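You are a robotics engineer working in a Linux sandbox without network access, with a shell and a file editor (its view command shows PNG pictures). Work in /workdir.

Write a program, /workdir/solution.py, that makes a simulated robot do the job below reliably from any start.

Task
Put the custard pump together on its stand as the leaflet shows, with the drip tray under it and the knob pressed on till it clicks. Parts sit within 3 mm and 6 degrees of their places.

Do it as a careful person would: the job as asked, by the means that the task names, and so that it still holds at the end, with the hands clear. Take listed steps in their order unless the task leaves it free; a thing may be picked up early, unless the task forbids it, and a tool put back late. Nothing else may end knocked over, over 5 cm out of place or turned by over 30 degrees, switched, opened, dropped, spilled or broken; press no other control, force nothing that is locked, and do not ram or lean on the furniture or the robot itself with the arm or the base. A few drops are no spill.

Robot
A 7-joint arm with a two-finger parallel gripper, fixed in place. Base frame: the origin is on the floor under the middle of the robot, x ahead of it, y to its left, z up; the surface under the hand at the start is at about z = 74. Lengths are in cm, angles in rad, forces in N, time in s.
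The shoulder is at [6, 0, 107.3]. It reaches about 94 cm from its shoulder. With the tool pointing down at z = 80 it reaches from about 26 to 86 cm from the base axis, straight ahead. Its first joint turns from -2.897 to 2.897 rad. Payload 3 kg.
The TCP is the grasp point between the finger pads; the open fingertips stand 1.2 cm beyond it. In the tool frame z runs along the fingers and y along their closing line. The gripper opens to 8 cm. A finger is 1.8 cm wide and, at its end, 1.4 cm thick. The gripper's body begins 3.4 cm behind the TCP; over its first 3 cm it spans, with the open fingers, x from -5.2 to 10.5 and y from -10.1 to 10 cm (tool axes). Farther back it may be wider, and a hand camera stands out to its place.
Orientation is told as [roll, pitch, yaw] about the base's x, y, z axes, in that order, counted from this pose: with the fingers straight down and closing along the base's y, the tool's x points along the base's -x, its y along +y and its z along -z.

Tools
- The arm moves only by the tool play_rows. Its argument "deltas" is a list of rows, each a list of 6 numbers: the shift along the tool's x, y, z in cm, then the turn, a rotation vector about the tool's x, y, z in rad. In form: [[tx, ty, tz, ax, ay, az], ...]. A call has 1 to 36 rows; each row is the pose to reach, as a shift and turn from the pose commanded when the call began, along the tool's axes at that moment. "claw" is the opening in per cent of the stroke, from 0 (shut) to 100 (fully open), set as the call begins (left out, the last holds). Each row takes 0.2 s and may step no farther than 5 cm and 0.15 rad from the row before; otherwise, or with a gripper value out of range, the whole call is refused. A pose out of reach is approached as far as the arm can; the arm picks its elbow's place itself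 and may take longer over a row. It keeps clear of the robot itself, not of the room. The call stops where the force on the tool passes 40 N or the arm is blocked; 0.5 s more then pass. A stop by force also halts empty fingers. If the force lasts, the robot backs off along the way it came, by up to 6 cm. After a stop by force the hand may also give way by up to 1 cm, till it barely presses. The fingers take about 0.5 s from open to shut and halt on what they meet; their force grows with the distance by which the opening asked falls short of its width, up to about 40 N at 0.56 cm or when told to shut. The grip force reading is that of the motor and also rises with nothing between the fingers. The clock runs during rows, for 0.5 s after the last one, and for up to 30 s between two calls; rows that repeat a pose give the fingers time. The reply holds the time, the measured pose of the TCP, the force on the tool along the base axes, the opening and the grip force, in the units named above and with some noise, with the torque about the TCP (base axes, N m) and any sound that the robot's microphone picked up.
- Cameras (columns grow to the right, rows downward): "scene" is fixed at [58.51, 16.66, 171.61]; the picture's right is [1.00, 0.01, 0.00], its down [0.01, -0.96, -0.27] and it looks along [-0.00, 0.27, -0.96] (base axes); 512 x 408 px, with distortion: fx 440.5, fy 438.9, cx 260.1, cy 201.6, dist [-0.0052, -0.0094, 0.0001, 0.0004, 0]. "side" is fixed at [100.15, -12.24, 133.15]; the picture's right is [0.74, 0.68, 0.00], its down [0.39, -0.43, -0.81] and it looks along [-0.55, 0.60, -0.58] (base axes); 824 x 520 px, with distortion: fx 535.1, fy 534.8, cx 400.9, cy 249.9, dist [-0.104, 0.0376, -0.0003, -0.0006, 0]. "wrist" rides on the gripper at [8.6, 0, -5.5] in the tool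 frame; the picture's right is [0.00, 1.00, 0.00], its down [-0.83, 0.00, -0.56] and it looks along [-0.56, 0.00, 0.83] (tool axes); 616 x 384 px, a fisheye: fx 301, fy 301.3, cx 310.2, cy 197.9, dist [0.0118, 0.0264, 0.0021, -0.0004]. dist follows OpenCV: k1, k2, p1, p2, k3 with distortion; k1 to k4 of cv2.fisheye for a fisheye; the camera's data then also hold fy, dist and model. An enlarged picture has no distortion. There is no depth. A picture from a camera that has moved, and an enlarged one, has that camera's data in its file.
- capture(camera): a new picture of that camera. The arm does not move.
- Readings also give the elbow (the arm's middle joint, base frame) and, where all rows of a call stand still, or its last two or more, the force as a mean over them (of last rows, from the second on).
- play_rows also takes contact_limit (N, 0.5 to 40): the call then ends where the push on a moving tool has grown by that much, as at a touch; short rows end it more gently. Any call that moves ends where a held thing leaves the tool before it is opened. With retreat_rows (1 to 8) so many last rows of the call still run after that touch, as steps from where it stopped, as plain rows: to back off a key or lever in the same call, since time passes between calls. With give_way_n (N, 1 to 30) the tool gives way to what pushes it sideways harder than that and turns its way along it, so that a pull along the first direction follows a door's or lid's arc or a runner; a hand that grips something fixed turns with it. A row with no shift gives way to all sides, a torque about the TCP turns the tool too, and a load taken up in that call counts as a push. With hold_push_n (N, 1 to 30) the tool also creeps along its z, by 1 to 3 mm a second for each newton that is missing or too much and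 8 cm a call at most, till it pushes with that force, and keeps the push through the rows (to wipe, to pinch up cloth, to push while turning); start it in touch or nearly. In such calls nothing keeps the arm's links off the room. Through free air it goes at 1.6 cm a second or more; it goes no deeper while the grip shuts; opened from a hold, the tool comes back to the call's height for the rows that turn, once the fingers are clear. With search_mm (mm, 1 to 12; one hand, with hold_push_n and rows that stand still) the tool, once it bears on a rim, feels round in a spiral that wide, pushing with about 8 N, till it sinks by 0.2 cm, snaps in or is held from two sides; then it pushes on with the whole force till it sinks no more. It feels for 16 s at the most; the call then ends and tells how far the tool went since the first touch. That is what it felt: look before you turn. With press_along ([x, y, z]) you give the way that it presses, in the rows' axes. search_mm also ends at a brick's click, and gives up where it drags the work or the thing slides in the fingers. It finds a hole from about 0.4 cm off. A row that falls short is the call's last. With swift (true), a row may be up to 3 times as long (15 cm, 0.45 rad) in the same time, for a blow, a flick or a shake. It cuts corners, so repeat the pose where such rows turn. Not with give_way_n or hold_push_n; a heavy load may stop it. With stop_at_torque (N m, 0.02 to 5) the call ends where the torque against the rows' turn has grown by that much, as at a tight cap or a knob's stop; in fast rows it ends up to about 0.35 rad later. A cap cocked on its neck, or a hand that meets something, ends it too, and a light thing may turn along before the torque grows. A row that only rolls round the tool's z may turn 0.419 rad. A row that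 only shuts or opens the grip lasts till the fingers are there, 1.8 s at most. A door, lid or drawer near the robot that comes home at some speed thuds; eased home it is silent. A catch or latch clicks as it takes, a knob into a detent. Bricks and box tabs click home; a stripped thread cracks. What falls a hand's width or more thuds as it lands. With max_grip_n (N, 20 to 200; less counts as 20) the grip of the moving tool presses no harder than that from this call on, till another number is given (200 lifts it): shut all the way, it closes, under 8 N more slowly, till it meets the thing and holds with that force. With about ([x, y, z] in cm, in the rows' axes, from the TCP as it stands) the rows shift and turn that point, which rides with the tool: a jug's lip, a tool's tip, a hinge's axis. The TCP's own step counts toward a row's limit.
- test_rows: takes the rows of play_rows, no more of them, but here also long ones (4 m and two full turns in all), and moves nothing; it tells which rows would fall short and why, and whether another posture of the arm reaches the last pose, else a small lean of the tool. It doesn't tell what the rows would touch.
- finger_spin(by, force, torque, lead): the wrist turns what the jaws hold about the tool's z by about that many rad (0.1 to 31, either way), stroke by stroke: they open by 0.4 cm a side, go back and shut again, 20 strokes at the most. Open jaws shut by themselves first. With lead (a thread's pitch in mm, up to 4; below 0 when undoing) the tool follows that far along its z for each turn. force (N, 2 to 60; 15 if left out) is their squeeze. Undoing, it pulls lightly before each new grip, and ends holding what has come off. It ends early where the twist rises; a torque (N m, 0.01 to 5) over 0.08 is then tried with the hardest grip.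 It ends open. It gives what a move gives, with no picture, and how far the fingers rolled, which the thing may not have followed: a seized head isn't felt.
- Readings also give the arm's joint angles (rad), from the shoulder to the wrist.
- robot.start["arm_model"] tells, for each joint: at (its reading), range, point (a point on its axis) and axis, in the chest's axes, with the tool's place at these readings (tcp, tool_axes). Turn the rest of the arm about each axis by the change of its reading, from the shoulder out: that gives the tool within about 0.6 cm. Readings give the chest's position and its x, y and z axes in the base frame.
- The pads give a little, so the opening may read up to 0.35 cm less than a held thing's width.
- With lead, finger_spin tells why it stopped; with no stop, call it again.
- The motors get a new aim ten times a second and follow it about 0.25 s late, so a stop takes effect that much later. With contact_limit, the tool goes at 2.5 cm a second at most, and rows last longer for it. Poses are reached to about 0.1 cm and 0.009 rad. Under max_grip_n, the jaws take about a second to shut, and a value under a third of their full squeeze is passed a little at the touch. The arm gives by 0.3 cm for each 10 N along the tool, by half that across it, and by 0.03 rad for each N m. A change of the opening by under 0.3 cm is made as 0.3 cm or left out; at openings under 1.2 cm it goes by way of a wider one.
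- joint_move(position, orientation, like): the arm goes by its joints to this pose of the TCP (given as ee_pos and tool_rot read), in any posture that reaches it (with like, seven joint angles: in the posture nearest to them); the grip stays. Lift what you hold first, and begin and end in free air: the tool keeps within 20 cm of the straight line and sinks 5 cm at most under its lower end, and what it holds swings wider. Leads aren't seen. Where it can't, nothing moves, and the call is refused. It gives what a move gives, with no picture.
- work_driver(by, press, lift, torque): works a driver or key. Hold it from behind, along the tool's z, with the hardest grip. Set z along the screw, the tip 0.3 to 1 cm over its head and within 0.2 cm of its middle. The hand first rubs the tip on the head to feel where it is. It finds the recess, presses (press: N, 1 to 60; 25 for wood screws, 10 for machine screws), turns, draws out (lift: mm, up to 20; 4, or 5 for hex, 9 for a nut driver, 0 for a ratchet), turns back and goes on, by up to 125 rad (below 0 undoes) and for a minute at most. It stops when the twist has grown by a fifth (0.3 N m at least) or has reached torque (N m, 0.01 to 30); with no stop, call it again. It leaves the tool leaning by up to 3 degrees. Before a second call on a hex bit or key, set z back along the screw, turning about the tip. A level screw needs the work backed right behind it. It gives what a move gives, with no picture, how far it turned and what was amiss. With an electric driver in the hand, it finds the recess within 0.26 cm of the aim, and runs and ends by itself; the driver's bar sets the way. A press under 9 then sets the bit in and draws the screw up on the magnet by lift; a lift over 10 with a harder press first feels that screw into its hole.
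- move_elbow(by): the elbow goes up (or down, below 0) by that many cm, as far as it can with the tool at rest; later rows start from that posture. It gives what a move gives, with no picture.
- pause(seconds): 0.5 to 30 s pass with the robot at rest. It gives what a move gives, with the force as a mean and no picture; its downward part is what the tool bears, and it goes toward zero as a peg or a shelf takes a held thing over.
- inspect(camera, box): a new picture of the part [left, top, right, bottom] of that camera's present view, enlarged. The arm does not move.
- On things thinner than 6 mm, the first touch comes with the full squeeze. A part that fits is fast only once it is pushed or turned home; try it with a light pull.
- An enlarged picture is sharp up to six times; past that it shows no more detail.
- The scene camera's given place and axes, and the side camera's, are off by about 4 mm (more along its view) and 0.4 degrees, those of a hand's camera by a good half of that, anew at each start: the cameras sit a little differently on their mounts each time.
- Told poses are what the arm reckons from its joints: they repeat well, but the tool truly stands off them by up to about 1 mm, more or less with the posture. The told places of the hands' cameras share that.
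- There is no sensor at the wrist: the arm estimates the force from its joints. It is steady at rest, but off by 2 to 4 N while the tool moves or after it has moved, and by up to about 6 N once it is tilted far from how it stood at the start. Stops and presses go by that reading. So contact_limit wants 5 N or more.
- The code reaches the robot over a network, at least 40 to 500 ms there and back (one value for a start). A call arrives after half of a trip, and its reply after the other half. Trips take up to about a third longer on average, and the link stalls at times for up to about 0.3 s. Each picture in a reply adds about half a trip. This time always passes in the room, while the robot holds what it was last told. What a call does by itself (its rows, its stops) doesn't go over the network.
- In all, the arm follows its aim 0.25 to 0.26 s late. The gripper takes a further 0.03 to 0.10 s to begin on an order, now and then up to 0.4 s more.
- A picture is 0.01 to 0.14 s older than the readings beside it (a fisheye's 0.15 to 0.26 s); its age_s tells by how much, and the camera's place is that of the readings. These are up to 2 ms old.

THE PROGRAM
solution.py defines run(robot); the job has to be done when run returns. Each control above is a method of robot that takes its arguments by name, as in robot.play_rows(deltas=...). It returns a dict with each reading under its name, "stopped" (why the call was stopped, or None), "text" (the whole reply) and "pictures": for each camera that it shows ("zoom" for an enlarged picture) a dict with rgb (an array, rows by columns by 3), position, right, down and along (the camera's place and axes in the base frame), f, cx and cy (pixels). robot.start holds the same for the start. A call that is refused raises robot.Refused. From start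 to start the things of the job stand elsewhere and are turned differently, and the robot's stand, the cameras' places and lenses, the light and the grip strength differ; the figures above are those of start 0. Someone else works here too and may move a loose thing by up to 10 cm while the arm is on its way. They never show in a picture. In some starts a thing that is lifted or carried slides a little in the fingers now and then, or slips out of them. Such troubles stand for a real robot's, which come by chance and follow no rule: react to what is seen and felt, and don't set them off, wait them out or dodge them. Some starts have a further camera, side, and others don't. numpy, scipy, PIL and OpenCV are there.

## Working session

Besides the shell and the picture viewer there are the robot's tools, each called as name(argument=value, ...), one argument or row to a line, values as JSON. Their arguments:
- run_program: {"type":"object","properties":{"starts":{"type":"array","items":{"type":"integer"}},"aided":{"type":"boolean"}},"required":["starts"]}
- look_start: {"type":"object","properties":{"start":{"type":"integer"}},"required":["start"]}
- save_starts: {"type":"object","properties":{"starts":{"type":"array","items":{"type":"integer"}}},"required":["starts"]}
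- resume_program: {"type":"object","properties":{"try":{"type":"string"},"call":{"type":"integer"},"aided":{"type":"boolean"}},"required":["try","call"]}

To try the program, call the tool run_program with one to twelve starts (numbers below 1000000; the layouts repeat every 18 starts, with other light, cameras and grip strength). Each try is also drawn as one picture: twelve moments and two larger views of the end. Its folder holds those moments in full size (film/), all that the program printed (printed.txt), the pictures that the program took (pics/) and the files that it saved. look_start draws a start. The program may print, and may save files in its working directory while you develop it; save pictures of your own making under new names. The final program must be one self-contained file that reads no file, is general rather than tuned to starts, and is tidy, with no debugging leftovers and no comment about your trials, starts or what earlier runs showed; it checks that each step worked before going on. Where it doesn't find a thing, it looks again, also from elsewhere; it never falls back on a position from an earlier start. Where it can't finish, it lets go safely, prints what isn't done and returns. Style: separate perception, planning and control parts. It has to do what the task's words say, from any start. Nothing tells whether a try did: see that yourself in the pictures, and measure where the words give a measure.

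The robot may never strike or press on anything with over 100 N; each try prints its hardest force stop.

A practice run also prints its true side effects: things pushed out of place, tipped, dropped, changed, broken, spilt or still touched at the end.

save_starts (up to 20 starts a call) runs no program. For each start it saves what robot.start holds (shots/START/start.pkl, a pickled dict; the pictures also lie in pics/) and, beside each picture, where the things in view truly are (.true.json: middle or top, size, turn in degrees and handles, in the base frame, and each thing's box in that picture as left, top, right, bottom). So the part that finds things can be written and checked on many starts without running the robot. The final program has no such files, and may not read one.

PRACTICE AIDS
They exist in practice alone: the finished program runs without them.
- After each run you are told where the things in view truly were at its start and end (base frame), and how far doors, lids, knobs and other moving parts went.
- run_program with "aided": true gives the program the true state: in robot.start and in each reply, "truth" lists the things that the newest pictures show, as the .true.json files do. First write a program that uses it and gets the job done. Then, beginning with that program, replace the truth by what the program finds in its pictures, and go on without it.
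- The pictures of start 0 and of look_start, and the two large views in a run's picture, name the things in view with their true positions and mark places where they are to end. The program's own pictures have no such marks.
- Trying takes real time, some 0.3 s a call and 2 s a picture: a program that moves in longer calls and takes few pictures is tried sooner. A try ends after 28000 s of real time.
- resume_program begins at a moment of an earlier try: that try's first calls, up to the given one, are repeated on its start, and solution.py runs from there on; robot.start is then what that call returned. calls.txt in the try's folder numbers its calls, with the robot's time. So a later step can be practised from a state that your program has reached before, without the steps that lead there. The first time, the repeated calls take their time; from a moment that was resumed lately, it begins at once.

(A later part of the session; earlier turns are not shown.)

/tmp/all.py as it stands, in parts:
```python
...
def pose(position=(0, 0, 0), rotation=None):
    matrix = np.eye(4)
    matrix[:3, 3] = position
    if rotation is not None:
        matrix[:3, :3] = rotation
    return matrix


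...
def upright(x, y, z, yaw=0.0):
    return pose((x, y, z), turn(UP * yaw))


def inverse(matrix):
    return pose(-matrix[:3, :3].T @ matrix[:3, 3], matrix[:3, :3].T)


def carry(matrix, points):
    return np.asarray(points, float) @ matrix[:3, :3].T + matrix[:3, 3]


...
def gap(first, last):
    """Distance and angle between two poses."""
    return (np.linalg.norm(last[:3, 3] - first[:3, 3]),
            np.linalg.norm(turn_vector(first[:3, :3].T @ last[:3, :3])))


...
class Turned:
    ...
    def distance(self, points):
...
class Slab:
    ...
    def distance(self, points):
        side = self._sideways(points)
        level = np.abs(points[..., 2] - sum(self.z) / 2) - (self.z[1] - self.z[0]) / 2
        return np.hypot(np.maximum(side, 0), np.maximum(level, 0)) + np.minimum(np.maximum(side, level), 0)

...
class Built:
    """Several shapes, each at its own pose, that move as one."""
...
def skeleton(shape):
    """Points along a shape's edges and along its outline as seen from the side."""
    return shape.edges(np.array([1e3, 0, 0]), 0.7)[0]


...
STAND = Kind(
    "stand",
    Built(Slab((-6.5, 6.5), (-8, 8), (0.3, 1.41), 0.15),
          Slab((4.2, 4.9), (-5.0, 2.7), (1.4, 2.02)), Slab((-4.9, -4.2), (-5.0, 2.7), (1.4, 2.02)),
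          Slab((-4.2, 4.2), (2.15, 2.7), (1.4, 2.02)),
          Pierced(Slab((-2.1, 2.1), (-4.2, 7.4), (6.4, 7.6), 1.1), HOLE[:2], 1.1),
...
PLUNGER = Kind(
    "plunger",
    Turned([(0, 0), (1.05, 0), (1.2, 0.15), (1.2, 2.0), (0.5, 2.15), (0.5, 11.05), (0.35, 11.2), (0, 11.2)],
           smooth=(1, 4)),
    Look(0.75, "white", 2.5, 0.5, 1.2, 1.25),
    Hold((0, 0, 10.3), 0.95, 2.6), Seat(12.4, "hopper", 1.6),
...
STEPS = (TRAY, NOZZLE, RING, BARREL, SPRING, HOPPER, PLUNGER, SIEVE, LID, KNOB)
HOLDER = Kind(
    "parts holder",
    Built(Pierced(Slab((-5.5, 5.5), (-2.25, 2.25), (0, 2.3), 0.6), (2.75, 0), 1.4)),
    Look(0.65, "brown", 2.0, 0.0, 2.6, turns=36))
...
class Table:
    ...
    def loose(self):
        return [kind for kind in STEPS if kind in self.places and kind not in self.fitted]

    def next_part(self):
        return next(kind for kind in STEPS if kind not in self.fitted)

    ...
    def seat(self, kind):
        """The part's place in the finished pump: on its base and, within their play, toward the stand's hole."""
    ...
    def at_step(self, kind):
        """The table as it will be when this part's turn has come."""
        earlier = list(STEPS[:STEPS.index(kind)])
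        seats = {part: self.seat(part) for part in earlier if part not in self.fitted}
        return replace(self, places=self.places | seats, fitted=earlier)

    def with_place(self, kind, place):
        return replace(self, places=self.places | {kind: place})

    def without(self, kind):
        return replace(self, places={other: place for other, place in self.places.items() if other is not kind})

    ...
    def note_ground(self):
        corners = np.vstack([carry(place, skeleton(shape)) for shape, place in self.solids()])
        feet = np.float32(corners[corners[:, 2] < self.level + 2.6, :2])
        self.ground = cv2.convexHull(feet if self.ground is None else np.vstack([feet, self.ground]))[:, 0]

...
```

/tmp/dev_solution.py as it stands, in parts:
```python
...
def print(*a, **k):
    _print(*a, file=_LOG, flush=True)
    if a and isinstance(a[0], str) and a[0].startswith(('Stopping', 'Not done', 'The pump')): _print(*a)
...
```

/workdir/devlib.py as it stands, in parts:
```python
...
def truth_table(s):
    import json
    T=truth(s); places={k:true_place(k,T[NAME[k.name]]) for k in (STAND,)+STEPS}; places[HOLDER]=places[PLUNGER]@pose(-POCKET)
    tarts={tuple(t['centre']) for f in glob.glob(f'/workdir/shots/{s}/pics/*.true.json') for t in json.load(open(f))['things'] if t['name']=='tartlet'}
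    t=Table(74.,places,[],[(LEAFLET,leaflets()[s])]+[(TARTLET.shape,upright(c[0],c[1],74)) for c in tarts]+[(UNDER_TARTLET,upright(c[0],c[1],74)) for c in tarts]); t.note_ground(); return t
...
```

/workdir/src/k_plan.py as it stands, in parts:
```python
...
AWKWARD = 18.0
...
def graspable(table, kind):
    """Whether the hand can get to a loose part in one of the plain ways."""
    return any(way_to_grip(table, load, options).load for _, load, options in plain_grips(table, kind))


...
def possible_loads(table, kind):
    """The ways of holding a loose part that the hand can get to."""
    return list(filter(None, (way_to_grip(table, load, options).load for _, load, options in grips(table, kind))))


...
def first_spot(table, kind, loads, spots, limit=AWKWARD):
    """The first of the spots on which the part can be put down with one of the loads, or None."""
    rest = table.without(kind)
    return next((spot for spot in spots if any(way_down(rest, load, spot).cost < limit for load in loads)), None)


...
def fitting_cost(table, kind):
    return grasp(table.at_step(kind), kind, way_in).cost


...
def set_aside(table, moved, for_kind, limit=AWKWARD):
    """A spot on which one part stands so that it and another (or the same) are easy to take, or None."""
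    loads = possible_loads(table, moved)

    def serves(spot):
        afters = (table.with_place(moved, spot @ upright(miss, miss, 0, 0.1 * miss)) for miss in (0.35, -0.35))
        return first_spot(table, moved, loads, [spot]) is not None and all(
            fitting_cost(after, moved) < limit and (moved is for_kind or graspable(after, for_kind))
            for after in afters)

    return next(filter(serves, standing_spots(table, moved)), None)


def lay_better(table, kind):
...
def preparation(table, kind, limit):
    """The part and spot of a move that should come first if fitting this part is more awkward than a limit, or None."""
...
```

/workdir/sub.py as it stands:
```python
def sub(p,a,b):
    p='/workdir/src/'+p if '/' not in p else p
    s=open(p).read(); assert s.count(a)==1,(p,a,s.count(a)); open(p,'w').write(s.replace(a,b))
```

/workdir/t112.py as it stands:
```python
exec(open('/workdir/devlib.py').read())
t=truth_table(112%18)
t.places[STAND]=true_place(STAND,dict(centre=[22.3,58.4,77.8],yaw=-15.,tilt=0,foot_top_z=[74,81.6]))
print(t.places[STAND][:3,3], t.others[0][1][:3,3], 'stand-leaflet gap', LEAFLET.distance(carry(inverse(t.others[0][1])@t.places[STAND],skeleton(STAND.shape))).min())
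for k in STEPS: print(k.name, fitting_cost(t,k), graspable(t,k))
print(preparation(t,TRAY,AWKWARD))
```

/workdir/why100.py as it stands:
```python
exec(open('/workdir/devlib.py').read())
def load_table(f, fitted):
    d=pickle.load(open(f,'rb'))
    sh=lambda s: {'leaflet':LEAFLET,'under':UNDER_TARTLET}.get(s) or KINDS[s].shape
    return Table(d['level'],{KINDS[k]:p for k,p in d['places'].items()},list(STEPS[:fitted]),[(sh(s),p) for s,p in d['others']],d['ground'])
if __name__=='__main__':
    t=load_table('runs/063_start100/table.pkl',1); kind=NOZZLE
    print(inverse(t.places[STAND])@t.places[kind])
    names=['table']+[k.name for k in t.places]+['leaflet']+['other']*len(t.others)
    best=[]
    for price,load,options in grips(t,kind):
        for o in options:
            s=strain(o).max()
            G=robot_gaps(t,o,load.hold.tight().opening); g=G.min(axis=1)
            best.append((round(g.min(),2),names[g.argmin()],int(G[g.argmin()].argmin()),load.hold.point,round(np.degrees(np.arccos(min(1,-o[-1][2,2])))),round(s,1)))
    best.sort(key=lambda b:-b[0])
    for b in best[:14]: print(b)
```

```bash
cd /workdir && cat bench_stand2.py; echo ------; cat bench_plan.py; echo -----; cat devlib.py; cat sub.py; cat debug_tail.py
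```

```text
exec(open('/workdir/why100.py').read().split("if __name__")[0])
P=pickle.load(open('onstand.pkl','rb'))
def story_of(t,kind):
    t0=time.time(); story=['%s/%d'%(carry(inverse(t.places[STAND]),middle_of(kind.shape,t.places[kind])).round(1).tolist(),np.degrees(lean(t.places[kind])))]
    for n in range(6):
        due=t.next_part(); p=preparation(t,due,AWKWARD+2*n)
        if p is None and due is TRAY and not t.in_tray(): t.places[TRAY]=t.seat(TRAY); t.fitted.append(TRAY); story.append('tray in'); continue
        if p is None: break
        a=round(np.degrees(lean(p[1]))); story.append(('' if p[0] is kind else p[0].name.split()[-1]+':')+'%d'%a+'s'*(not graspable(t,p[0]))); spot=p[1]
        if 0<a<=p[0].rest.rights: spot=upright(*middle_of(p[0].shape,spot)[:2],74)
        elif a>=95: spot=resting(p[0],np.r_[carry(spot,p[0].rest.anchor*UP)[:2],74],np.pi/2,heading(spot[:,2]))
        if p[0] is TRAY:
            for s,l in t.in_tray().items(): t.places[s]=spot@l
            t.fitted=[k for k in t.fitted if k is not TRAY]
        t.places[p[0]]=spot
    c=fitting_cost(t,kind) if not t.in_tray() or TRAY in t.fitted else np.inf
    return np.isfinite(c), ' > '.join(story).replace(', ',',')+' fit %.0f %s %.0fs'%(c,'' if np.isfinite(c) else 'FAIL loads=%d'%len(possible_loads(t,kind)),time.time()-t0)
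if sys.argv[1]=='100': print(story_of(load_table('runs/063_start100/table.pkl',1),NOZZLE))
for kind in [k for k in STEPS if k.name.split()[-1] in sys.argv[1].split(',')]:
    for seed in eval(sys.argv[2]):
        t=truth_table(seed%18).at_step(kind); t.places[kind]=min(ends(kind,P[kind.name,seed]),key=lean)
        if graspable(t,kind): continue
        print(kind.name,seed,story_of(t,kind)[1],flush=True)
------
exec(open('/workdir/devlib.py').read())
kind=[k for k in STEPS if k.name.split()[-1]==sys.argv[1]][0]; seeds=eval(sys.argv[2]); V=len(sys.argv)>3
def fallen_table(seed):
    rng=np.random.default_rng(seed); t=truth_table(seed%18).at_step(kind); origin=t.places[kind][:3,3]*[1,1,0]+74*UP
    solids=Built(*t.solids([kind])); leans=[a for a in kind.rest.leans if a and not (a==180 and kind is HOPPER)]
    toward=unit((t.seat(kind)[:3,3]-origin)*[1,1,0])
    def free(p): return solids.distance(carry(p,skeleton(kind.shape))).min()>0.02 and cv2.pointPolygonTest(t.ground,p[:2,3].tolist(),True)>-3 and t.may_hold(p[:3,3])
    while True:
        a=leans[0] if rng.random()<.55 else rng.choice(leans); yaw=rng.uniform(0,6.28)
        p=resting(kind,origin+toward*rng.uniform(0,6)+np.r_[rng.normal(0,3.5,2),0],np.radians(a),yaw)
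        if free(p): break
    if a==90 and rng.random()<.5:
        d=turn(yaw*UP)[:,1]*rng.choice([-1,1])*.1
        for _ in range(rng.integers(20,120)):
            if not free(shifted(p,d)): break
            p=shifted(p,d)
    t.places[kind]=p; return t
ok=0
for seed in seeds:
    t=fallen_table(seed); t0=time.time(); story=['%d@%s'%(round(np.degrees(lean(t.places[kind]))),t.places[kind][:2,3].round())]
    for _ in range(5):
        p=preparation(t,kind,AWKWARD+2*_)
        if p is None: break
        a=round(np.degrees(lean(p[1]))); story.append(('' if p[0] is kind else p[0].name.split()[-1]+':')+'%d'%a); spot=p[1]
        if 0<a<=p[0].rest.rights: spot=upright(*middle_of(p[0].shape,spot)[:2],74)
        elif a>=95: spot=resting(p[0],np.r_[carry(spot,p[0].rest.anchor*UP)[:2],74],np.pi/2,heading(spot[:,2]))
        t.places[p[0]]=spot
    c=fitting_cost(t,kind); ok+=np.isfinite(c)
    print(kind.name,seed,' > '.join(story),'fit %.0f'%c,'' if np.isfinite(c) else 'FAIL graspable=%s'%graspable(t,kind),'%.0fs'%(time.time()-t0),flush=True)
print(kind.name,'ok',ok,'of',len(seeds))
-----
import glob,sys,time,pickle
sys.path.insert(0,'/workdir')
SRC=''.join(open(f).read() for f in sorted(glob.glob('/workdir/src/*.py')))
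exec(compile(SRC,'/tmp/all.py','exec')); open('/tmp/all.py','w').write(SRC)
from truthlib import truth,start
import mont
np.set_printoptions(precision=2,suppress=True,linewidth=170)
exec(open('/workdir/truthpose.py').read())
def leaflets():
    try: return pickle.load(open('/workdir/leaflets.pkl','rb'))
    except Exception:
        L=[]
        for s in range(18):
            c=np.array(truth(s)['custard pump stand']['centre']); c[2]=74
            L.append(Overview(View(start(s)['pictures']['scene']),c,48).find_leaflet(c).place)
        pickle.dump(L,open('/workdir/leaflets.pkl','wb')); return L
def truth_table(s):
    import json
    T=truth(s); places={k:true_place(k,T[NAME[k.name]]) for k in (STAND,)+STEPS}; places[HOLDER]=places[PLUNGER]@pose(-POCKET)
    tarts={tuple(t['centre']) for f in glob.glob(f'/workdir/shots/{s}/pics/*.true.json') for t in json.load(open(f))['things'] if t['name']=='tartlet'}
    t=Table(74.,places,[],[(LEAFLET,leaflets()[s])]+[(TARTLET.shape,upright(c[0],c[1],74)) for c in tarts]+[(UNDER_TARTLET,upright(c[0],c[1],74)) for c in tarts]); t.note_ground(); return t
def loadpic(f):
    import json
    d=json.load(open(f[:-3]+'json')); d['rgb']=cv2.imread(f)[:,:,::-1].copy(); return d
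def draw(view,shape,place,tag=''):
    im=view.rgb[:,:,::-1].copy()
    for u in Tracing(view,shape,place).pixels(place): cv2.circle(im,tuple(np.int32(np.round(u*16))),14,(255,0,255),-1,cv2.LINE_AA,4)
    cv2.putText(im,tag,(5,22),0,.7,(0,255,0),2); return im
KINDS={k.name:k for k in (STAND,HOLDER,TARTLET)+STEPS}
def load_views(run,d):
    out=[]
    for v in d['views']:
        view=View(loadpic(picfiles(run)[v['n']]),v['mount'])
        if v['screens']:
            view.screens=Built(*[(({'leaflet':LEAFLET,'under':UNDER_TARTLET}.get(s) or KINDS[s].shape) if isinstance(s,str) else Slab(*s),p) for s,p in v['screens']])
        out.append(view)
    return out
def records(run,fn): return [d for d in pickle.load(open('/workdir/runs/%s/fits.pkl'%run,'rb')) if d['fn']==fn]
def err(kind,place,t):
    c=carry(place,[0,-1.6*(kind is TRAY),0.9 if kind is TRAY else kind.shape.height/2])
    return c-t['centre']

@cache
def picfiles(run):
    import re
    ns=[int(m) for m in re.findall(r'#(\d+) (?:inspect|capture)',open('/workdir/runs/%s/log.txt'%run).read())]
    fs=sorted((f for f in glob.glob('/workdir/runs/%s/pics/*.png'%run) if '/000_' not in f),key=lambda f:int(f.split('/')[-1].split('_')[0]))
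    return dict(zip(ns,fs[-len(ns):]))
def recal(run,xy,kind=None):
    kind=kind or LID; views=[];places=[upright(*xy,74)]
    for f in sorted(glob.glob('/workdir/runs/%s/pics/0[2-7]?_zoom.png'%run)):
        v=View(loadpic(f))
        if v.eye[2]>105: continue
        m=locate(v,kind.shape,places[-1:],1.8,np.array([1,1,.3,0,0,0]))
        if m.score>.25: views.append(v); places.append(m.place)
        if len(views)==7: break
    return calibrate(views,kind.shape,places[1:],74.)[0]
def sub(p,a,b):
    p='/workdir/src/'+p if '/' not in p else p
    s=open(p).read(); assert s.count(a)==1,(p,a,s.count(a)); open(p,'w').write(s.replace(a,b))


# ---------------- development only ----------------
import pickle, time, traceback, sys, os
np.set_printoptions(precision=2, suppress=True, linewidth=200)
_LOG = open('log.txt', 'w'); _print = print
def print(*a, **k):
    _print(*a, file=_LOG, flush=True)
    if a and isinstance(a[0], str) and a[0].startswith(('Stopping', 'Not done', 'The pump')): _print(*a)
TRUTH = {}
DATA = []
class Spy:
    def __init__(self, robot):
        self._r = robot; self.start = robot.start; self.Refused = robot.Refused; self.n = 0; self._t(robot.start)
        if 'scene' not in self.start['pictures'] or 'wrist' not in self.start['pictures']:
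            self.start = dict(robot.pause(seconds=0.5)); self.start['pictures'] = {}
            for c in ('scene', 'side', 'wrist'):
                try: r = robot.capture(camera=c); self.start['pictures'][c] = r['pictures'][c]; self._t(r)
                except robot.Refused: pass
    def _t(self, reply):
        for t in reply.get('truth') or []: TRUTH[t['name']] = t
    def __getattr__(self, name):
        def call(**kw):
            try: reply = getattr(self._r, name)(**kw)
            except self.Refused as e:
                print('  REFUSED', name, str(e)[:200]); raise
            self.n += 1; self._t(reply)
            if name in ('capture', 'inspect'):
                print('  #%d %s %s' % (self.n, name, kw['camera']))
            else:
                k = {a: (np.round(b, 2).tolist()) for a, b in kw.items() if a not in ('deltas', 'like', 'orientation', 'position')}
                extra = [l for l in reply['text'].split('\n') if l.split(':')[0] not in ('clock','ee_pos','tool_rot','wrist_force','wrist_torque','gripper_width','grasp_force','joint angles','elbow','chest position','chest axes','mean force','stops so far',"joints allow a turn about the tool's z of")]
                print('  #%d %s[%d] %s t%.0f %s F%s w%.2f/%.0f q3=%.2f %s' % (self.n, name[:5], len(kw.get('deltas', [])), k or '', reply['clock'], reply['ee_pos'], reply['wrist_force'], reply['gripper_width'], reply['grasp_force'], reply['joint angles'][2], ' | '.join(extra).replace("the force on the tool changed by as much as was asked; the commanded pose now lies on the row's line, as far along as the tool got", 'CONTACT')))
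            return reply
        return call
def off(kind, place):
    t = TRUTH.get(NAME.get(kind.name))
    if t is None or place is None: return '' if place is None else 'at %s tilt %.1f' % (place[:3, 3], np.degrees(lean(place)))
    c = carry(place, [0, -1.6 * (kind is TRAY), {TRAY: 0.9, STAND: 3.8, HOLDER: 1.15}.get(kind) or kind.shape.height / 2])
    return 'err %s tilt %.1f/%s' % (c - t['centre'], np.degrees(lean(place)), t['tilt']) + (' yaw %.1f' % np.degrees(wrap(heading(place[:, 0]) - np.radians(t['yaw']))) if kind.look.turns > 8 else '')
def overlay(tag, view, shape, place):
    im = view.rgb[:, :, ::-1].copy()
    for u in Tracing(view, shape, place).pixels(place)[::2]:
        cv2.circle(im, tuple(np.int32(np.round(u * 16))), 14, (255, 0, 255), -1, cv2.LINE_AA, 4)
    cv2.putText(im, tag, (5, 22), 0, .7, (0, 255, 0), 2); return im
def shot(tag, view, shape, place):
    cv2.imwrite('fit_%s.jpg' % tag.split(' ')[0], overlay(tag, view, shape, place))
def vrec(view):
    names = {x.shape: x.name for x in (STAND, HOLDER, TARTLET) + STEPS}; names[LEAFLET] = 'leaflet'; names[UNDER_TARTLET] = 'under'
    scr = [(names.get(s) or (s.x, s.y, s.z), p) for s, p in view.screens.members] if view.screens else None
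    return dict(n=view.n, mount=inverse(view.told) @ view.camera, screens=scr)
def rec(fn, views, kind, **k):
    DATA.append(dict(fn=fn, views=[vrec(v) for v in views], kind=kind.name, truth=TRUTH.get(NAME.get(kind.name)), **k))
    pickle.dump(DATA, open('fits.pkl', 'wb'))
_vinit = View.__init__
def _vinit2(self, *a, **k):
    _vinit(self, *a, **k); self.n = SPY.n
View.__init__ = _vinit2
def wrap_fn(name, after):
    f = globals()[name]
    def g(*a, **k):
        global T0
        T0 = time.process_time(); r = f(*a, **k); after(r, *a, **k); return r
    globals()[name] = g
def wrap_m(cls, name):
    f = getattr(cls, name)
    def g(self, *a, **k):
        print('%s %s' % (name.upper(), ' '.join(x.name for x in a if isinstance(x, Kind))), '(after #%d)' % SPY.n)
        return f(self, *a, **k)
    setattr(cls, name, g)
NEIGH = [False]
_gone = is_gone
def is_gone(view, kind, place):
    NEIGH[0] = True
    try: return _gone(view, kind, place)
    finally: NEIGH[0] = False
def _ms(m, view, kind, place, span):
    if NEIGH[0]:
        rec('neigh', [view], kind, place=place, span=span, out=m.place, score=m.score)
        print('     neigh #%d %s %.2f share %.2f scale %.0f moved %.2f cpu %.1f' % (SPY.n, kind.name.split()[-1], m.score, Tracing(view, kind.shape, place).share, view.scale(middle_of(kind.shape, place)), gap(m.place, place)[0], time.process_time() - T0))
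        if m.score < 0.5 * clear_score(kind): shot('%03d_neigh_%s %.2f' % (SPY.n, kind.name.split()[-1], m.score), view, kind.shape, m.place)
        return
    rec('resting', [view], kind, place=place, span=span, out=m.place, score=m.score)
    print('   resting %s %.2f moved %s %s' % (kind.name, m.score, (m.place - place)[:3, 3], off(kind, m.place)))
    shot('%03d_%s %.2f' % (SPY.n, kind.name.split()[-1], m.score), view, kind.shape, m.place)
def _mf(m, views, kind, point, level):
    dt = time.process_time() - T0
    rec('fallen', views, kind, point=point, level=level, out=m.place, score=m.score)
    print('   fallen %s %.2f lead %s %s cpu %.0f' % (kind.name, m.score, point.round(1), off(kind, m.place), dt))
    for v in views: shot('%03d_fallen_%s %.2f' % (v.n, kind.name.split()[-1], m.score), v, kind.shape, m.place)
def _mh(m, view, load, tool):
    e = load.seen.score if load.seen else 0; ref = load.seen.place if load.seen else load.place
    rec('held', [view], load.kind, place=load.place, ref=ref, e=e, tool=tool, out=m.place, score=m.score)
    d = inverse(tool) @ m.place
    print('   held %s %.2f/%.2f slid %s turn %s %s' % (load.kind.name, m.score, e, (d - ref)[:3, 3], np.degrees(turn_vector(d @ inverse(ref))), off(load.kind, m.place)), 'nom', off(load.kind, tool @ load.place).split('tilt')[0])
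    shot('%03d_held_%s %.2f' % (SPY.n, load.kind.name.split()[-1], m.score), view, load.shape(), m.place)
def _mse(m, view, kind, seat):
    rec('seated', [view], kind, place=seat, out=m.place, score=m.score)
    print('   seated %s %.2f off seat %s %s' % (kind.name, m.score, (inverse(seat) @ m.place)[:3, 3], off(kind, m.place)))
    shot('%03d_seat_%s %.2f' % (SPY.n, kind.name.split()[-1], m.score), view, kind.shape, m.place)
def _mr(m, view, place):
    rec('rod', [view], PLUNGER, place=place, out=m.place, score=m.score)
    print('   rod %.2f %s' % (m.score, off(PLUNGER, m.place)))
    shot('%03d_rod %.2f' % (SPY.n, m.score), view, PLUNGER.shape, m.place)
wrap_fn('measure_seated', _mse); wrap_fn('measure_resting', _ms); wrap_fn('measure_held', _mh); wrap_fn('measure_fallen', _mf); wrap_fn('measure_rod', _mr)
wrap_fn('colour_shares', lambda r, v, c, *a: print('   shares', c, r))
wrap_fn('calibrate', lambda r, *a: print('   mount', r[0][:3, 3], np.degrees(turn_vector(r[0])), 'place', r[1][:3, 3], 'wobble %.3f' % r[2]))
wrap_fn('preparation', lambda r, *a: print('   preparation', r and (r[0].name, r[1][:3, 3].round(1), round(np.degrees(lean(r[1])))), 'cpu %.1f' % (time.process_time() - T0)))
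for _n in ('pick', 'put_aside', 'fit', 'free_hand', 'tamp', 'withdraw'): wrap_m(Job, _n)
wrap_m(Scout, 'calibrate'); wrap_m(Scout, 'examine')
_settle = Job.settle
def _settle2(self, kind):
    r = _settle(self, kind); t = TRUTH.get(NAME[kind.name])
    print('   HOME', r, kind.name, *((t['centre'], t['foot_top_z'], t['tilt']) if t else ()))
    return r
Job.settle = _settle2
_ofind = Overview.find
def _ofind2(self, kind, *a, **k):
    r = _ofind(self, kind, *a, **k)
    t = TRUTH.get(NAME.get(kind.name))
    print('   find', 'zoom' if self.view.lens is None else 'wide', kind.name, ' '.join('%.2f%s' % (m.score, ('@%.1f' % np.linalg.norm(carry(m.place, [0, -1.6 * (kind is TRAY), 0])[:2] - t['centre'][:2]) if t else '@%s' % m.place[:2, 3].round())) for m in r))
    return r
Overview.find = _ofind2
_strays = Overview.strays
def _strays2(self, kind, *a):
    r = _strays(self, kind, *a); t = TRUTH.get(NAME.get(kind.name))
    print('   strays', kind.name, ' '.join('%.2f@%s' % (l, p[:2].round()) for l, p in r[:3]), 'true', t and (t['centre'], t['tilt']))
    return r
Overview.strays = _strays2
_sv = Scout.survey
def _sv2(self, doubtful=None):
    print('SURVEY %s (after #%d)' % (doubtful and doubtful.name, SPY.n)); _sv(self, doubtful)
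    for k in (STAND,) + FINDING_ORDER:
        if k not in self.table.fitted: print('   placed', k.name, (self.table.places[k][:3, 3].round(1), off(k, self.table.places[k])) if k in self.table.places else 'MISSING')
Scout.survey = _sv2
_run = run
def run(robot):
    global SPY
    SPY = Spy(robot); t0 = time.time()
    try: _run(SPY)
    except Exception: print(traceback.format_exc()); _print(traceback.format_exc().strip().split('\n')[-1])
    print('real time %.0f cpu %.0f' % (time.time() - t0, time.process_time()))
```

```bash
cd /workdir && cat src/h_eyes.py src/e_fit.py
```

```text
# ======================================================================================
# Perception: taking pictures and measuring single things
# ======================================================================================

class Eyes:
    """The cameras, with the corrections found for their mounts."""

    def __init__(self, robot, arm):
        self.robot, self.arm = robot, arm
        self.lenses = robot.start["pictures"]
        self.mounts = {camera: np.eye(4) for camera in self.lenses}
        self.fixed = [camera for camera in ("scene", "side") if camera in self.lenses]
        self.on_tool = inverse(arm.tool) @ View(self.lenses["wrist"]).told

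    def lens(self, camera, tool=None):
        """A view without a fresh picture, for working out what a camera would show."""
        view = View(self.lenses[camera], self.mounts[camera])
        if camera == "wrist":
            view.camera = (self.arm.tool if tool is None else tool) @ self.on_tool @ self.mounts[camera]
        return view

    def hand_lens(self, tool):
        return self.lens("wrist", tool)

    def zoom(self, camera, points, margin, solids=()):
        """An enlarged view of points, with a margin in cm round them; solids and fingers may hide some of it."""
        lens, centre = self.lens(camera), np.mean(points, axis=0)
        pixels = np.clip(lens.project(points), 0, lens.size)
        low, high = pixels.min(axis=0), pixels.max(axis=0)
        half = np.clip((high - low).max() / 2 + margin * lens.scale(centre), 24, lens.size.min() / 2)
        middle = np.clip((low + high) / 2, half, lens.size - half)
        box = np.int32(np.r_[middle - half, middle + half]).tolist()
        view = View(self.robot.inspect(camera=camera, box=box)["pictures"]["zoom"], self.mounts[camera])
        ray = centre + np.outer(np.arange(0, 25, 1.5), unit(view.eye - centre))
        near = [(shape, place) for shape, place in [*solids, *finger_screens(self.arm.width, self.arm.tool)]
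                if shape.distance(carry(inverse(place), ray)).min() < 7.5]
        view.screens = Built(*near) if near else None
        return view

    def close(self, camera, shape, place, margin, solids=()):
        return self.zoom(camera, carry(place, skeleton(shape)), margin, solids)

    def realign(self, camera, shift):
        """Corrects a fixed camera whose findings were off by a shift."""
        view = self.lens(camera)
        self.mounts[camera] = inverse(view.told) @ shifted(view.camera, shift)

    def whole(self, camera):
        return View(self.robot.capture(camera=camera)["pictures"][camera], self.mounts[camera])

    def overview(self, camera, centre, radius, solids):
        """A fresh map of the table without what the robot and the known solids hide."""
        overview, tool = Overview(self.whole(camera), centre, radius), self.arm.tool
        if camera != "wrist":
            overview.blank(np.vstack([Posture(tool[None]).balls()[0], placed(hand_balls(STROKE), tool[None])[0]]))
        for shape, place in solids + finger_screens(self.arm.width, tool):
            overview.cover(shape, place)
        return overview

    def find(self, camera, overview, kind, before=None):
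        """Where the kind stands, or None. A new place has to hold up in an enlarged picture."""
        matches = [match for match in overview.find(kind) if match.score > 0.7 * kind.look.least]
        if before is not None and any(same_place(kind, match.place, before) for match in matches):
            return before
        confirmed = []
        for match in matches:
            if match.score > matches[0].score - 0.2 or not confirmed:
                view = self.close(camera, kind.shape, match.place, 2.5)
                near = Overview(view, match.place[:3, 3], 4 + 2 * kind.look.outer, overview.grey)
                rivals = [found.score for rival in rivals_of(kind) for found in near.find(rival, 1)
                          if gap(found.place, match.place)[0] < 2.5]
                confirmed += [found for found in near.find(kind, 1) if found.score > max([kind.look.least, *rivals])]
        return best_of(confirmed).place if confirmed else None

    def find_in_holder(self, camera, holder):
        """The plunger's place in either of the holder's pockets, or None."""
        places = [place @ pose(POCKET) for place in spun(holder, 2)]
        view = self.zoom(camera, np.vstack([carry(place, skeleton(PLUNGER.shape)) for place in places]), 1.5)
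        matches = []
        for place in places:
            view.screens = Built((HOLDER.shape, place @ pose(-POCKET)))
            matches.append(measure_resting(view, PLUNGER, place, 0.3))
        best = best_of(matches)
        return upright(*best.place[:3, 3], heading(best.place[:3, 3] - holder[:3, 3])) if best.score > 0.15 else None


def rivals_of(kind):
    """The other kinds that it could be taken for."""
    return [other for other in (*STEPS, TARTLET) if other is not kind and other.look.colour == kind.look.colour
            and abs(other.look.outer - kind.look.outer) < 1.5]


def same_place(kind, first, second):
    distance, angle = gap(first, second)
    return distance < 0.9 and lean(second) < 0.2 and (kind is not TRAY or angle < 0.1)


def clear_score(kind):
    """The score of a fit that leaves no doubt; the spring's thin turns never score as well as solid edges."""
    return 0.19 if kind is SPRING else 0.3


def measure_resting(view, kind, place, span):
    """Fits a thing that rests as it did at a place, but may have been shifted along the table."""
    spinning = kind is SPRING and is_upright(place)
    turning = 0.4 if spinning else 0.1 * (kind.look.turns > 1 or not is_upright(place))
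    return locate(view, kind.shape, spun(place, 8 if spinning else 1), span, np.array([1, 1, 0.03, 0, 0, turning]))


def is_gone(view, kind, place):
    """Whether a view shows a thing's place well, and no such thing there."""
    middle = carry(inverse(view.camera), middle_of(kind.shape, place))
    return (np.linalg.norm(middle) < 30 and unit(middle)[2] > 0.6
            and Tracing(view, kind.shape, place).share > (0.2 if kind is STAND else 0.5)
            and measure_resting(view, kind, place, 1.0).score < 0.5 * clear_score(kind))


def attitudes(kind, point, step):
    """Places of a part at a point, with its axis pointing every way; more finely for the ways it rests by itself."""
    leans = [(angle, step) for angle in np.arange(step, (0.53 if kind.rest.reversible else 0.97) * np.pi, step)]
    leans += [(np.radians(own), step / 2) for own in kind.rest.leans]
    places = [resting(kind, point, angle, yaw) for angle, apart in leans
              for yaw in np.linspace(0, 2 * np.pi, int(2 * np.pi * np.sin(angle) / apart) + 1, endpoint=False)]
    return [spot for place in places if lean(place) < 0.6 for spot in spun(place, 36)] if kind is TRAY else places


def plausible(views, kind, shape, place, level):
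    """A fit scored by the edges that show; less where it is hidden, lies within other things or is not held up."""
    tracings = [Tracing(view, shape, place) for view in views]
    shares = np.array([tracing.share for tracing in tracings])
    scores = np.array([tracing.agreement(place, place[None], 1.5)[0] for tracing in tracings])
    points = carry(place, skeleton(shape))
    room = np.min([points[:, 2] - level] + [view.screens.distance(points) for view in views if view.screens], axis=0)
    feet = np.float32(points[room < 0.45, :2])
    weight = carry(place, kind.rest.anchor * UP)[:2].tolist()
    overhang = -cv2.pointPolygonTest(cv2.convexHull(feet), weight, True) if len(feet) else np.inf
    return Match(place, scores @ shares / np.maximum(shares, 0.6).sum() - 0.2 * max(-room.min() - 0.35, 0)
                 - 0.08 * ramp(overhang, 0.5, 1.5))


def heed_only(view, kind, point, radius):
    """Lets only edges beside a part's colour count. Steel has none of its own, so known straight edges are left out."""
    view.heed = Overview(view, point, radius).colours[kind.rest.colour.replace("white", "steel")]
    for shape, place in view.screens.members if view.screens and kind.rest.colour == "steel" else ():
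        if shape is TRAY.shape or shape is STAND.shape:
            for pixel in np.int32(Tracing(view, shape, place, 900).pixels(place)).tolist():
                cv2.circle(view.heed, pixel, int(0.3 * view.scale(point)), 0, -1)


def measure_fallen(views, kind, point, level):
    """Fits a part that may stand, lie or lean in any way near a point."""
    rough = kind.shape.sleeve() if kind is SPRING else kind.shape
    reach = np.linalg.norm(skeleton(rough) - kind.rest.anchor * UP, axis=1).max()
    pitch = 0.3 if reach < 4 else 0.5
    for view in views:
        heed_only(view, kind, point, reach + 4)
    guesses = attitudes(kind, point, np.clip(2.2 * pitch / reach, 0.15, 0.3))
    found, step = scan(views, rough, guesses, np.eye(3)[:2], 3.0, keep=24, lifts=(0, 0.7, 1.4, 2.1), pitch=pitch)
    slack = np.array([0.5, 0.5, 0.4, 0.2, 0.2, 0.2])
    for keep in (5, 1):
        places = [polish(views, rough, match.place, slack, pose(middle_of(rough, match.place)), 2 + 1.5 * step).place
                  for match in found]
        found = ranked(plausible(views, kind, rough, place, level) for place in places)[:keep]
    place = min(ends(kind, found[0].place), key=lean)
    if lean(place) < 0.07 and place[2, 3] < level + 0.25:
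        place = upright(*middle_of(rough, place)[:2], level, heading(place[:, 0])) @ pose(-bounds(rough)[0] * [1, 1, 0])
    return measure_turns(views, place) if kind is SPRING else Match(place, found[0].score)


def measure_turns(views, place):
    """Fits the spring's turns at a rough place, or else lying any way round where its colour shows."""
    def fitted(starts):
        return [polish(views, SPRING.shape, start, np.array([0.1, 0.1, 0.15, 0.02, 0.02, 0.4]), start)
                for start in starts]

    best = best_of(fitted(spun(place, 8)))
    if best.score > clear_score(SPRING) or min(view.heed.max() for view in views) < 0.5:
        return best
    rough = middle_of(SPRING.shape, place)
    spots = np.array([np.argwhere(view.heed >= 0.5).mean(axis=0)[::-1] for view in views])
    middle = least_squares(lambda at: np.append([view.project(at) for view in views] - spots, at - rough), rough).x
    lying = [upright(*middle, yaw) @ pose(rotation=turn([0, np.pi / 2, 0])) @ pose(-SPRING.rest.anchor * UP)
             for yaw in np.arange(0, np.pi, 0.1)]
    found, _ = scan(views, SPRING.shape, [guess for spot in lying for guess in spun(spot, 6)], np.eye(3)[:2], 0.3,
                    keep=10, lifts=(-0.2, -0.1, 0, 0.1, 0.2), pitch=0.1)
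    return best_of([best, *fitted(match.place for match in found)])


def measure_held(view, load, tool):
    """Fits a part in the hand, which may have slid along the pads or swung between them."""
    shape = load.shape()
    if load.seen is None:
        return polish([view], shape, tool @ load.place, np.array([0.1, 0.1, 0.1, 0.01, 0.012, 0.004]), tool, 12.0)
    start, sagging = tool @ load.seen.place, load.kind is HOPPER
    sideways = 0.0 if load.hold.snug else 0.1
    near = polish([view], shape, start, np.array([sideways, 0.01, 0.1, 0.01 * sagging, 0.012, 0]), tool, 12.0)
    if near.score > 0.85 * max(load.seen.score, clear_score(load.kind)):
        return near
    pads = tool @ pose(PAD_PIVOT * UP)
    swung = [nudged(start, pads, np.array([0, 0, 0, sag, swing, 0])) for sag in ((0, -0.06, 0.06) if sagging else (0,))
             for swing in (0, -0.07, 0.07, -0.15, 0.15, -0.3, 0.3, -0.5, 0.5)]
    slid, _ = scan([view], shape, [shifted(place, -0.8 * UP) for place in swung], tool[:3, [0, 2]].T, 1.2, keep=5)
    slack = np.array([0.08, 0.02 + 0.1 * sagging, 0.08, 0.05 * sagging, 0.05, 0.03 * sagging])
    fits = [polish([view], shape, place, slack, pads, 10.0) for place in swung[:5] + [match.place for match in slid]]
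    shown = Tracing(view, shape, start).share + 1e-6

    def merit(fit):
        slide, swing = gap(pads, fit.place @ inverse(start) @ pads)
        in_view = min(1.25 * Tracing(view, shape, fit.place).share / shown, 1)
        return fit.score * in_view - 0.1 * min(slide, 0.6) - 0.25 * swing

    far = max(fits, key=merit)
    return far if merit(far) > near.score + 0.04 else near


def measure_seated(view, kind, seat):
    """Fits a part that is at its seat or has stuck on the way there."""
    if kind is TRAY:
        on_rails = [nudged(seat, seat, np.array([0, 0, 0.3, 0, roll, 0])) for roll in (-0.075, 0.075)]
        found, step = scan([view], kind.shape, [seat, *on_rails], seat[:3, :2].T, 0.8, keep=6)
        slack = np.array([0.2, 0.2, 0.05, 0.02, 0.01, 0.03])
    else:
        leaning = 0.1 if kind is PLUNGER else 0.0
        places = np.array([nudged(seat, seat, np.array([0, 0, rise, x, y, 0]))
                           for x, y in itertools.product(np.arange(-leaning, leaning + 0.01, 0.02), repeat=2)
                           for rise in np.arange(-1.0, kind.seat.travel + 0.5, 0.08)])
        scores = Tracing(view, kind.shape, seat).agreement(seat, places, 3.0)
        found, step = [Match(places[scores.argmax()], 0.0), Match(seat, 0.0)], 4.0
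        slack = np.array([0.08, 0.08, 0.3, 0.04, 0.04, 0])
    return best_of(polish([view], kind.shape, match.place, slack, pose(match.place[:3, 3]), 2 + 1.5 * step)
                   for match in found)


def measure_rod(view, place):
    """Fits the plunger, which may lean about its foot."""
    foot = pose(place[:3, 3])
    guesses = np.array([foot @ pose(rotation=turn([x, y, 0]))
                        for x, y in itertools.product(np.arange(-0.12, 0.13, 0.01), repeat=2)])
    start = guesses[Tracing(view, PLUNGER.shape, foot).agreement(foot, guesses, 4.0).argmax()]
    return polish([view], PLUNGER.shape, start, np.array([0.1, 0.1, 0.03, 0.05, 0.05, 0]), foot, 10.0)


def colour_shares(view, colour, place, radii):
    """For circles round a pose's z axis, how much of each shows a colour."""
    rays = np.array([spot[:3, 0] for spot in spun(place, 36)])
    pixels = view.project(place[:3, 3] + np.array(radii)[:, None, None] * rays)
    return sample(colour_maps(view.rgb, np.full(3, 100))[colour], pixels).mean(axis=1)


def ring_is_near(view, place):
    return colour_shares(view, "red", place @ pose(0.4 * UP), [0.5, 1.0, 1.5]).max() > 0.15


def sieve_shows(view, disc):
    """Whether the sieve's yellow shows where a disc, be it the sieve or the lid, is supposed to be."""
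    return colour_shares(view, "yellow", disc @ pose(0.5 * UP), [2.0, 2.7, 3.4]).mean() > 0.2


def spring_is_in(view, barrel):
    """Whether the barrel's mouth shows green, with none of it standing over the rim."""
    *mouth, rim = colour_shares(view, "green", barrel @ pose(BARREL.shape.height * UP), [0.4, 0.7, 1.0, 1.55])
    return np.mean(mouth) > 0.3 and rim < 0.1


@dataclass
class Match:
    place: np.ndarray
    score: float


def nudged(place, frame, motion):
    """The pose after a small shift and turn (six numbers) in the axes of `frame`."""
    return frame @ pose(motion[:3], turn(motion[3:])) @ inverse(frame) @ place


def edge_pull(tracing, edges, place, frame, reach):
    """The normal equations of the small motion that brings traced points onto the edges found for them."""
    found, normals, weights = edges
    pixels = tracing.pixels(place)
    errors = np.sum((pixels - found) * normals, axis=1)
    slopes = np.array([np.sum((tracing.pixels(nudged(place, frame, 1e-4 * motion)) - pixels) * normals, axis=1) / 1e-4
                       for motion in np.eye(6)])
    weighted = slopes * weights * 25 / len(pixels) / ((0.4 * reach) ** 2 + errors ** 2)
    return weighted @ slopes.T, -weighted @ errors


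def polish(views, shape, start, slack, frame, reach=6.0):
    """Slides a shape onto the pictures' edges. `slack` is the spread allowed to each of its six motions."""
    slack, place, tracings = np.maximum(slack, 1e-6), start, []
    for stage, span in enumerate(np.maximum(reach * 0.62 ** np.arange(6), 2.0)):
        if stage % 2 == 0:
            tracings = [tracing for view in views if len((tracing := Tracing(view, shape, place)).points) >= 12]
        if not tracings:
            return Match(place, 0.0)
        edges = [tracing.nearest_edges(place, span) for tracing in tracings]
        for _ in range(3):
            stiffness, pull = map(sum, zip(*(edge_pull(*pair, place, frame, span) for pair in zip(tracings, edges))))
            moved = inverse(frame) @ place @ inverse(start) @ frame
            strain = np.clip(np.r_[moved[:3, 3], turn_vector(moved)] / slack, -30, 30)
            step = np.linalg.solve(stiffness * np.outer(slack, slack) + np.eye(6), pull * slack - strain)
            place = nudged(place, frame, step * slack)
    scores = [tracing.agreement(place, place[None], np.clip(tracing.view.scale(place[:3, 3]) / 40, 1.0, 2.0))[0]
              for tracing in tracings]
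    return Match(place, float(sum(scores) / len(views)))


def ranked(matches):
    return sorted(matches, key=lambda match: -match.score)


def best_of(matches):
    return ranked(matches)[0]


def scan(views, shape, guesses, directions, span, keep=3, lifts=(0,), pitch=None):
    """Tries each guess on a grid of shifts along two directions, at each of the lifts.

    Gives the best poses and the grid's step in pixels.
    """
    scale = views[0].scale(guesses[0][:3, 3])
    count = int(span / pitch + 0.5 if pitch else np.clip(span * scale / 1.5, 2, 18 if len(guesses) < 4 else 9))
    steps = np.linspace(-span, span, 2 * count + 1)
    shifts = np.array(list(itertools.product(steps, steps, lifts))) @ np.vstack([directions, UP])
    step = span / count * scale
    found = []
    for guess in guesses:
        others = np.repeat(guess[None], len(shifts), axis=0)
        others[:, :3, 3] += shifts
        scores = sum(Tracing(view, shape, guess, 140 // len(views)).agreement(guess, others, max(0.6 * step, 1.0))
                     for view in views)
        for _ in range(2):
            best = scores.argmax()
            found.append(Match(others[best].copy(), float(scores[best])))
            scores[np.linalg.norm(shifts - shifts[best], axis=1) < 2.5 * span / count] = -1
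    return ranked(found)[:keep], step


def locate(view, shape, guesses, span, slack):
    """The best pose of a shape near the guesses, which may be off by `span` along the table."""
    found, step = scan([view], shape, guesses, np.eye(3)[:2], span)
    return best_of(polish([view], shape, match.place, slack, pose(middle_of(shape, match.place)), 2 + 1.5 * step)
                   for match in found)


def spun(place, turns):
    return [place @ upright(0, 0, 0, 2 * np.pi * index / turns) for index in range(turns)]


def calibrate(views, shape, places, level):
    """The hand camera's mount and the true pose of a round thing, from its views from several sides.

    The last number tells by how much the views still disagree.
    """
    start = pose([*np.median([place[:2, 3] for place in places], axis=0), level], places[0][:3, :3])
    spread = np.r_[np.full(3, 0.25), np.full(3, 0.004), 2.0, 2.0, 0.08, 0.004, np.full(3 * len(views), 0.035)]

    def unpack(values):
        return (pose(values[:3], turn(values[3:6])),
                [shifted(start, values[6:9] + wobble) for wobble in values[10:].reshape(-1, 3)])

    values = np.zeros(len(spread))
    for reach in (5.0, 3.0, 2.0, 2.0):
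        tracings = [Tracing(view, shape, place) for view, place in zip(views, places)]
        edges = [tracing.nearest_edges(place, reach) for tracing, place in zip(tracings, places)]

        def residuals(scaled):
            correction, spots = unpack(scaled * spread)
            errors = [scaled]
            for tracing, (found, normals, weights), spot in zip(tracings, edges, spots):
                points = tracing.points * (1 + scaled[9] * spread[9])
                local = carry(inverse(tracing.view.told @ correction) @ spot, points)
                error = np.sum((tracing.view.pixels(local) - found) * normals, axis=1)
                errors.append(0.3 * weights * np.arcsinh(error / 0.7))
            return np.concatenate(errors)

        values = least_squares(residuals, values, max_nfev=30).x
        mount, places = unpack(values * spread)
        for view in views:
            view.camera = view.told @ mount
    return mount, shifted(start, (values * spread)[6:9]), np.abs((values * spread)[10:]).max()
```

```bash
cd /workdir && python3 - <<'E'
from sub import sub
sub('k_plan.py','''    loads = possible_loads(table, moved)

    def serves(spot):
        afters = (table.with_place(moved, spot @ upright(miss, miss, 0, 0.1 * miss)) for miss in (0.35, -0.35))
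        return first_spot(table, moved, loads, [spot]) is not None and all(
            fitting_cost(after, moved) < limit and (moved is for_kind or graspable(after, for_kind))
            for after in afters)
''','''    loads = possible_loads(table, moved)
    unhindered = limit if moved is for_kind else max(limit, fitting_cost(table.without(moved), for_kind) + 1)

    def eases(after):
        return fitting_cost(after, moved) < limit and (
            moved is for_kind or graspable(after, for_kind) and fitting_cost(after, for_kind) <= unhindered)

    def serves(spot):
        afters = (table.with_place(moved, spot @ upright(miss, miss, 0, 0.1 * miss)) for miss in (0.35, -0.35))
        return first_spot(table, moved, loads, [spot]) is not None and all(map(eases, afters))
''')
E
time python3 t112.py
cat > bench_moved.py <<'E'
exec(open('/workdir/devlib.py').read())
# a co-worker moves one loose thing (or the stand, before anything is on it) by up to 10 cm; play the plan through
def moved_table(seed):
    rng=np.random.default_rng(seed); t=truth_table(seed%18)
    step=0 if seed%2==0 else rng.integers(0,9); t=t.at_step(STEPS[step])
    kind=STAND if seed%2==0 else rng.choice([k for k in t.loose()])
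    group=[kind]+([HOLDER] if kind is PLUNGER else [])
    solids=Built(*t.solids(group))
    for _ in range(2000):
        a=rng.uniform(0,6.28); d=rng.uniform(4,10)*np.array([np.cos(a),np.sin(a),0]); c=pose(t.places[kind][:3,3])
        M=pose(d)@c@upright(0,0,0,rng.uniform(-.4,.4))@inverse(c)
        if all(solids.distance(carry(M@t.places[k],skeleton(k.shape))).min()>0.5 for k in group): break
    else: return None,None
    for k in group: t.places[k]=M@t.places[k]
    t.note_ground(); return t,kind
for seed in eval(sys.argv[1]):
    t,kind=moved_table(seed); t0=time.time()
    if t is None: continue
    story=[]; ok=True
    while len(t.fitted)<10:
        k=t.next_part()
        for n in range(6):
            p=preparation(t,k,AWKWARD+2*n)
            if p is None: break
            story.append('%s>%.0fcm'%(p[0].name.split()[-1],gap(p[1],t.places[p[0]])[0])); t.places[p[0]]=p[1]
        c=fitting_cost(t,k)
        if c>AWKWARD: story.append('%s=%.0f'%(k.name.split()[-1],c))
        if not np.isfinite(c): ok=False
        t.places[k]=t.seat(k); t.fitted=t.fitted+[k]
    print(seed,kind.name,' '.join(story),'' if ok else 'FAIL','%.0fs'%(time.time()-t0),flush=True)
E
(timeout 560 python3 bench_moved.py 'range(0,60,2)' > /tmp/bm0.txt 2>&1 &) ; timeout 540 python3 bench_moved.py 'range(1,60,2)' > /tmp/bm1.txt 2>&1; cat /tmp/bm0.txt /tmp/bm1.txt
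```

```text
[22.3 58.4 74. ] [32.93 72.61 74.  ] stand-leaflet gap 8.487161719853594
drip tray 19.10993080989782 True
nozzle 4.801448563105636 True
seal ring 7.68204154939853 True
barrel 1.4727553621758769 True
spring 3.5640377311643565 True
hopper 0.8121511301580335 True
plunger 1.1674376135490738 True
sieve 4.1872330721951325 True
lid 4.079040566272911 True
knob 2.392412221776662 True
None
0 stand tray>6cm tray>18cm spring=inf FAIL 98s
2 stand tray>0cm  21s
1 sieve   5s
3 sieve   2s
5 knob   3s
7 knob knob=inf FAIL 2s
9 knob   5s
11 seal ring   7s
13 knob   1s
15 knob   1s
17 knob   3s
19 sieve   4s
21 lid plunger>27cm spring>17cm  11s
23 plunger   12s
25 spring knob>25cm  7s
27 plunger tray>3cm  18s
29 lid   1s
31 knob   4s
33 lid   2s
35 barrel tray>2cm barrel>30cm  24s
37 sieve   8s
39 knob   1s
41 knob   3s
43 sieve knob>25cm  6s
45 knob   1s
47 sieve tray>2cm  19s
49 barrel tray>4cm  16s
51 knob   5s
53 plunger   3s
55 knob   2s
57 plunger spring>17cm  13s
59 lid   2s
real	1m44.563s
user	1m42.593s
sys	0m0.156s
```

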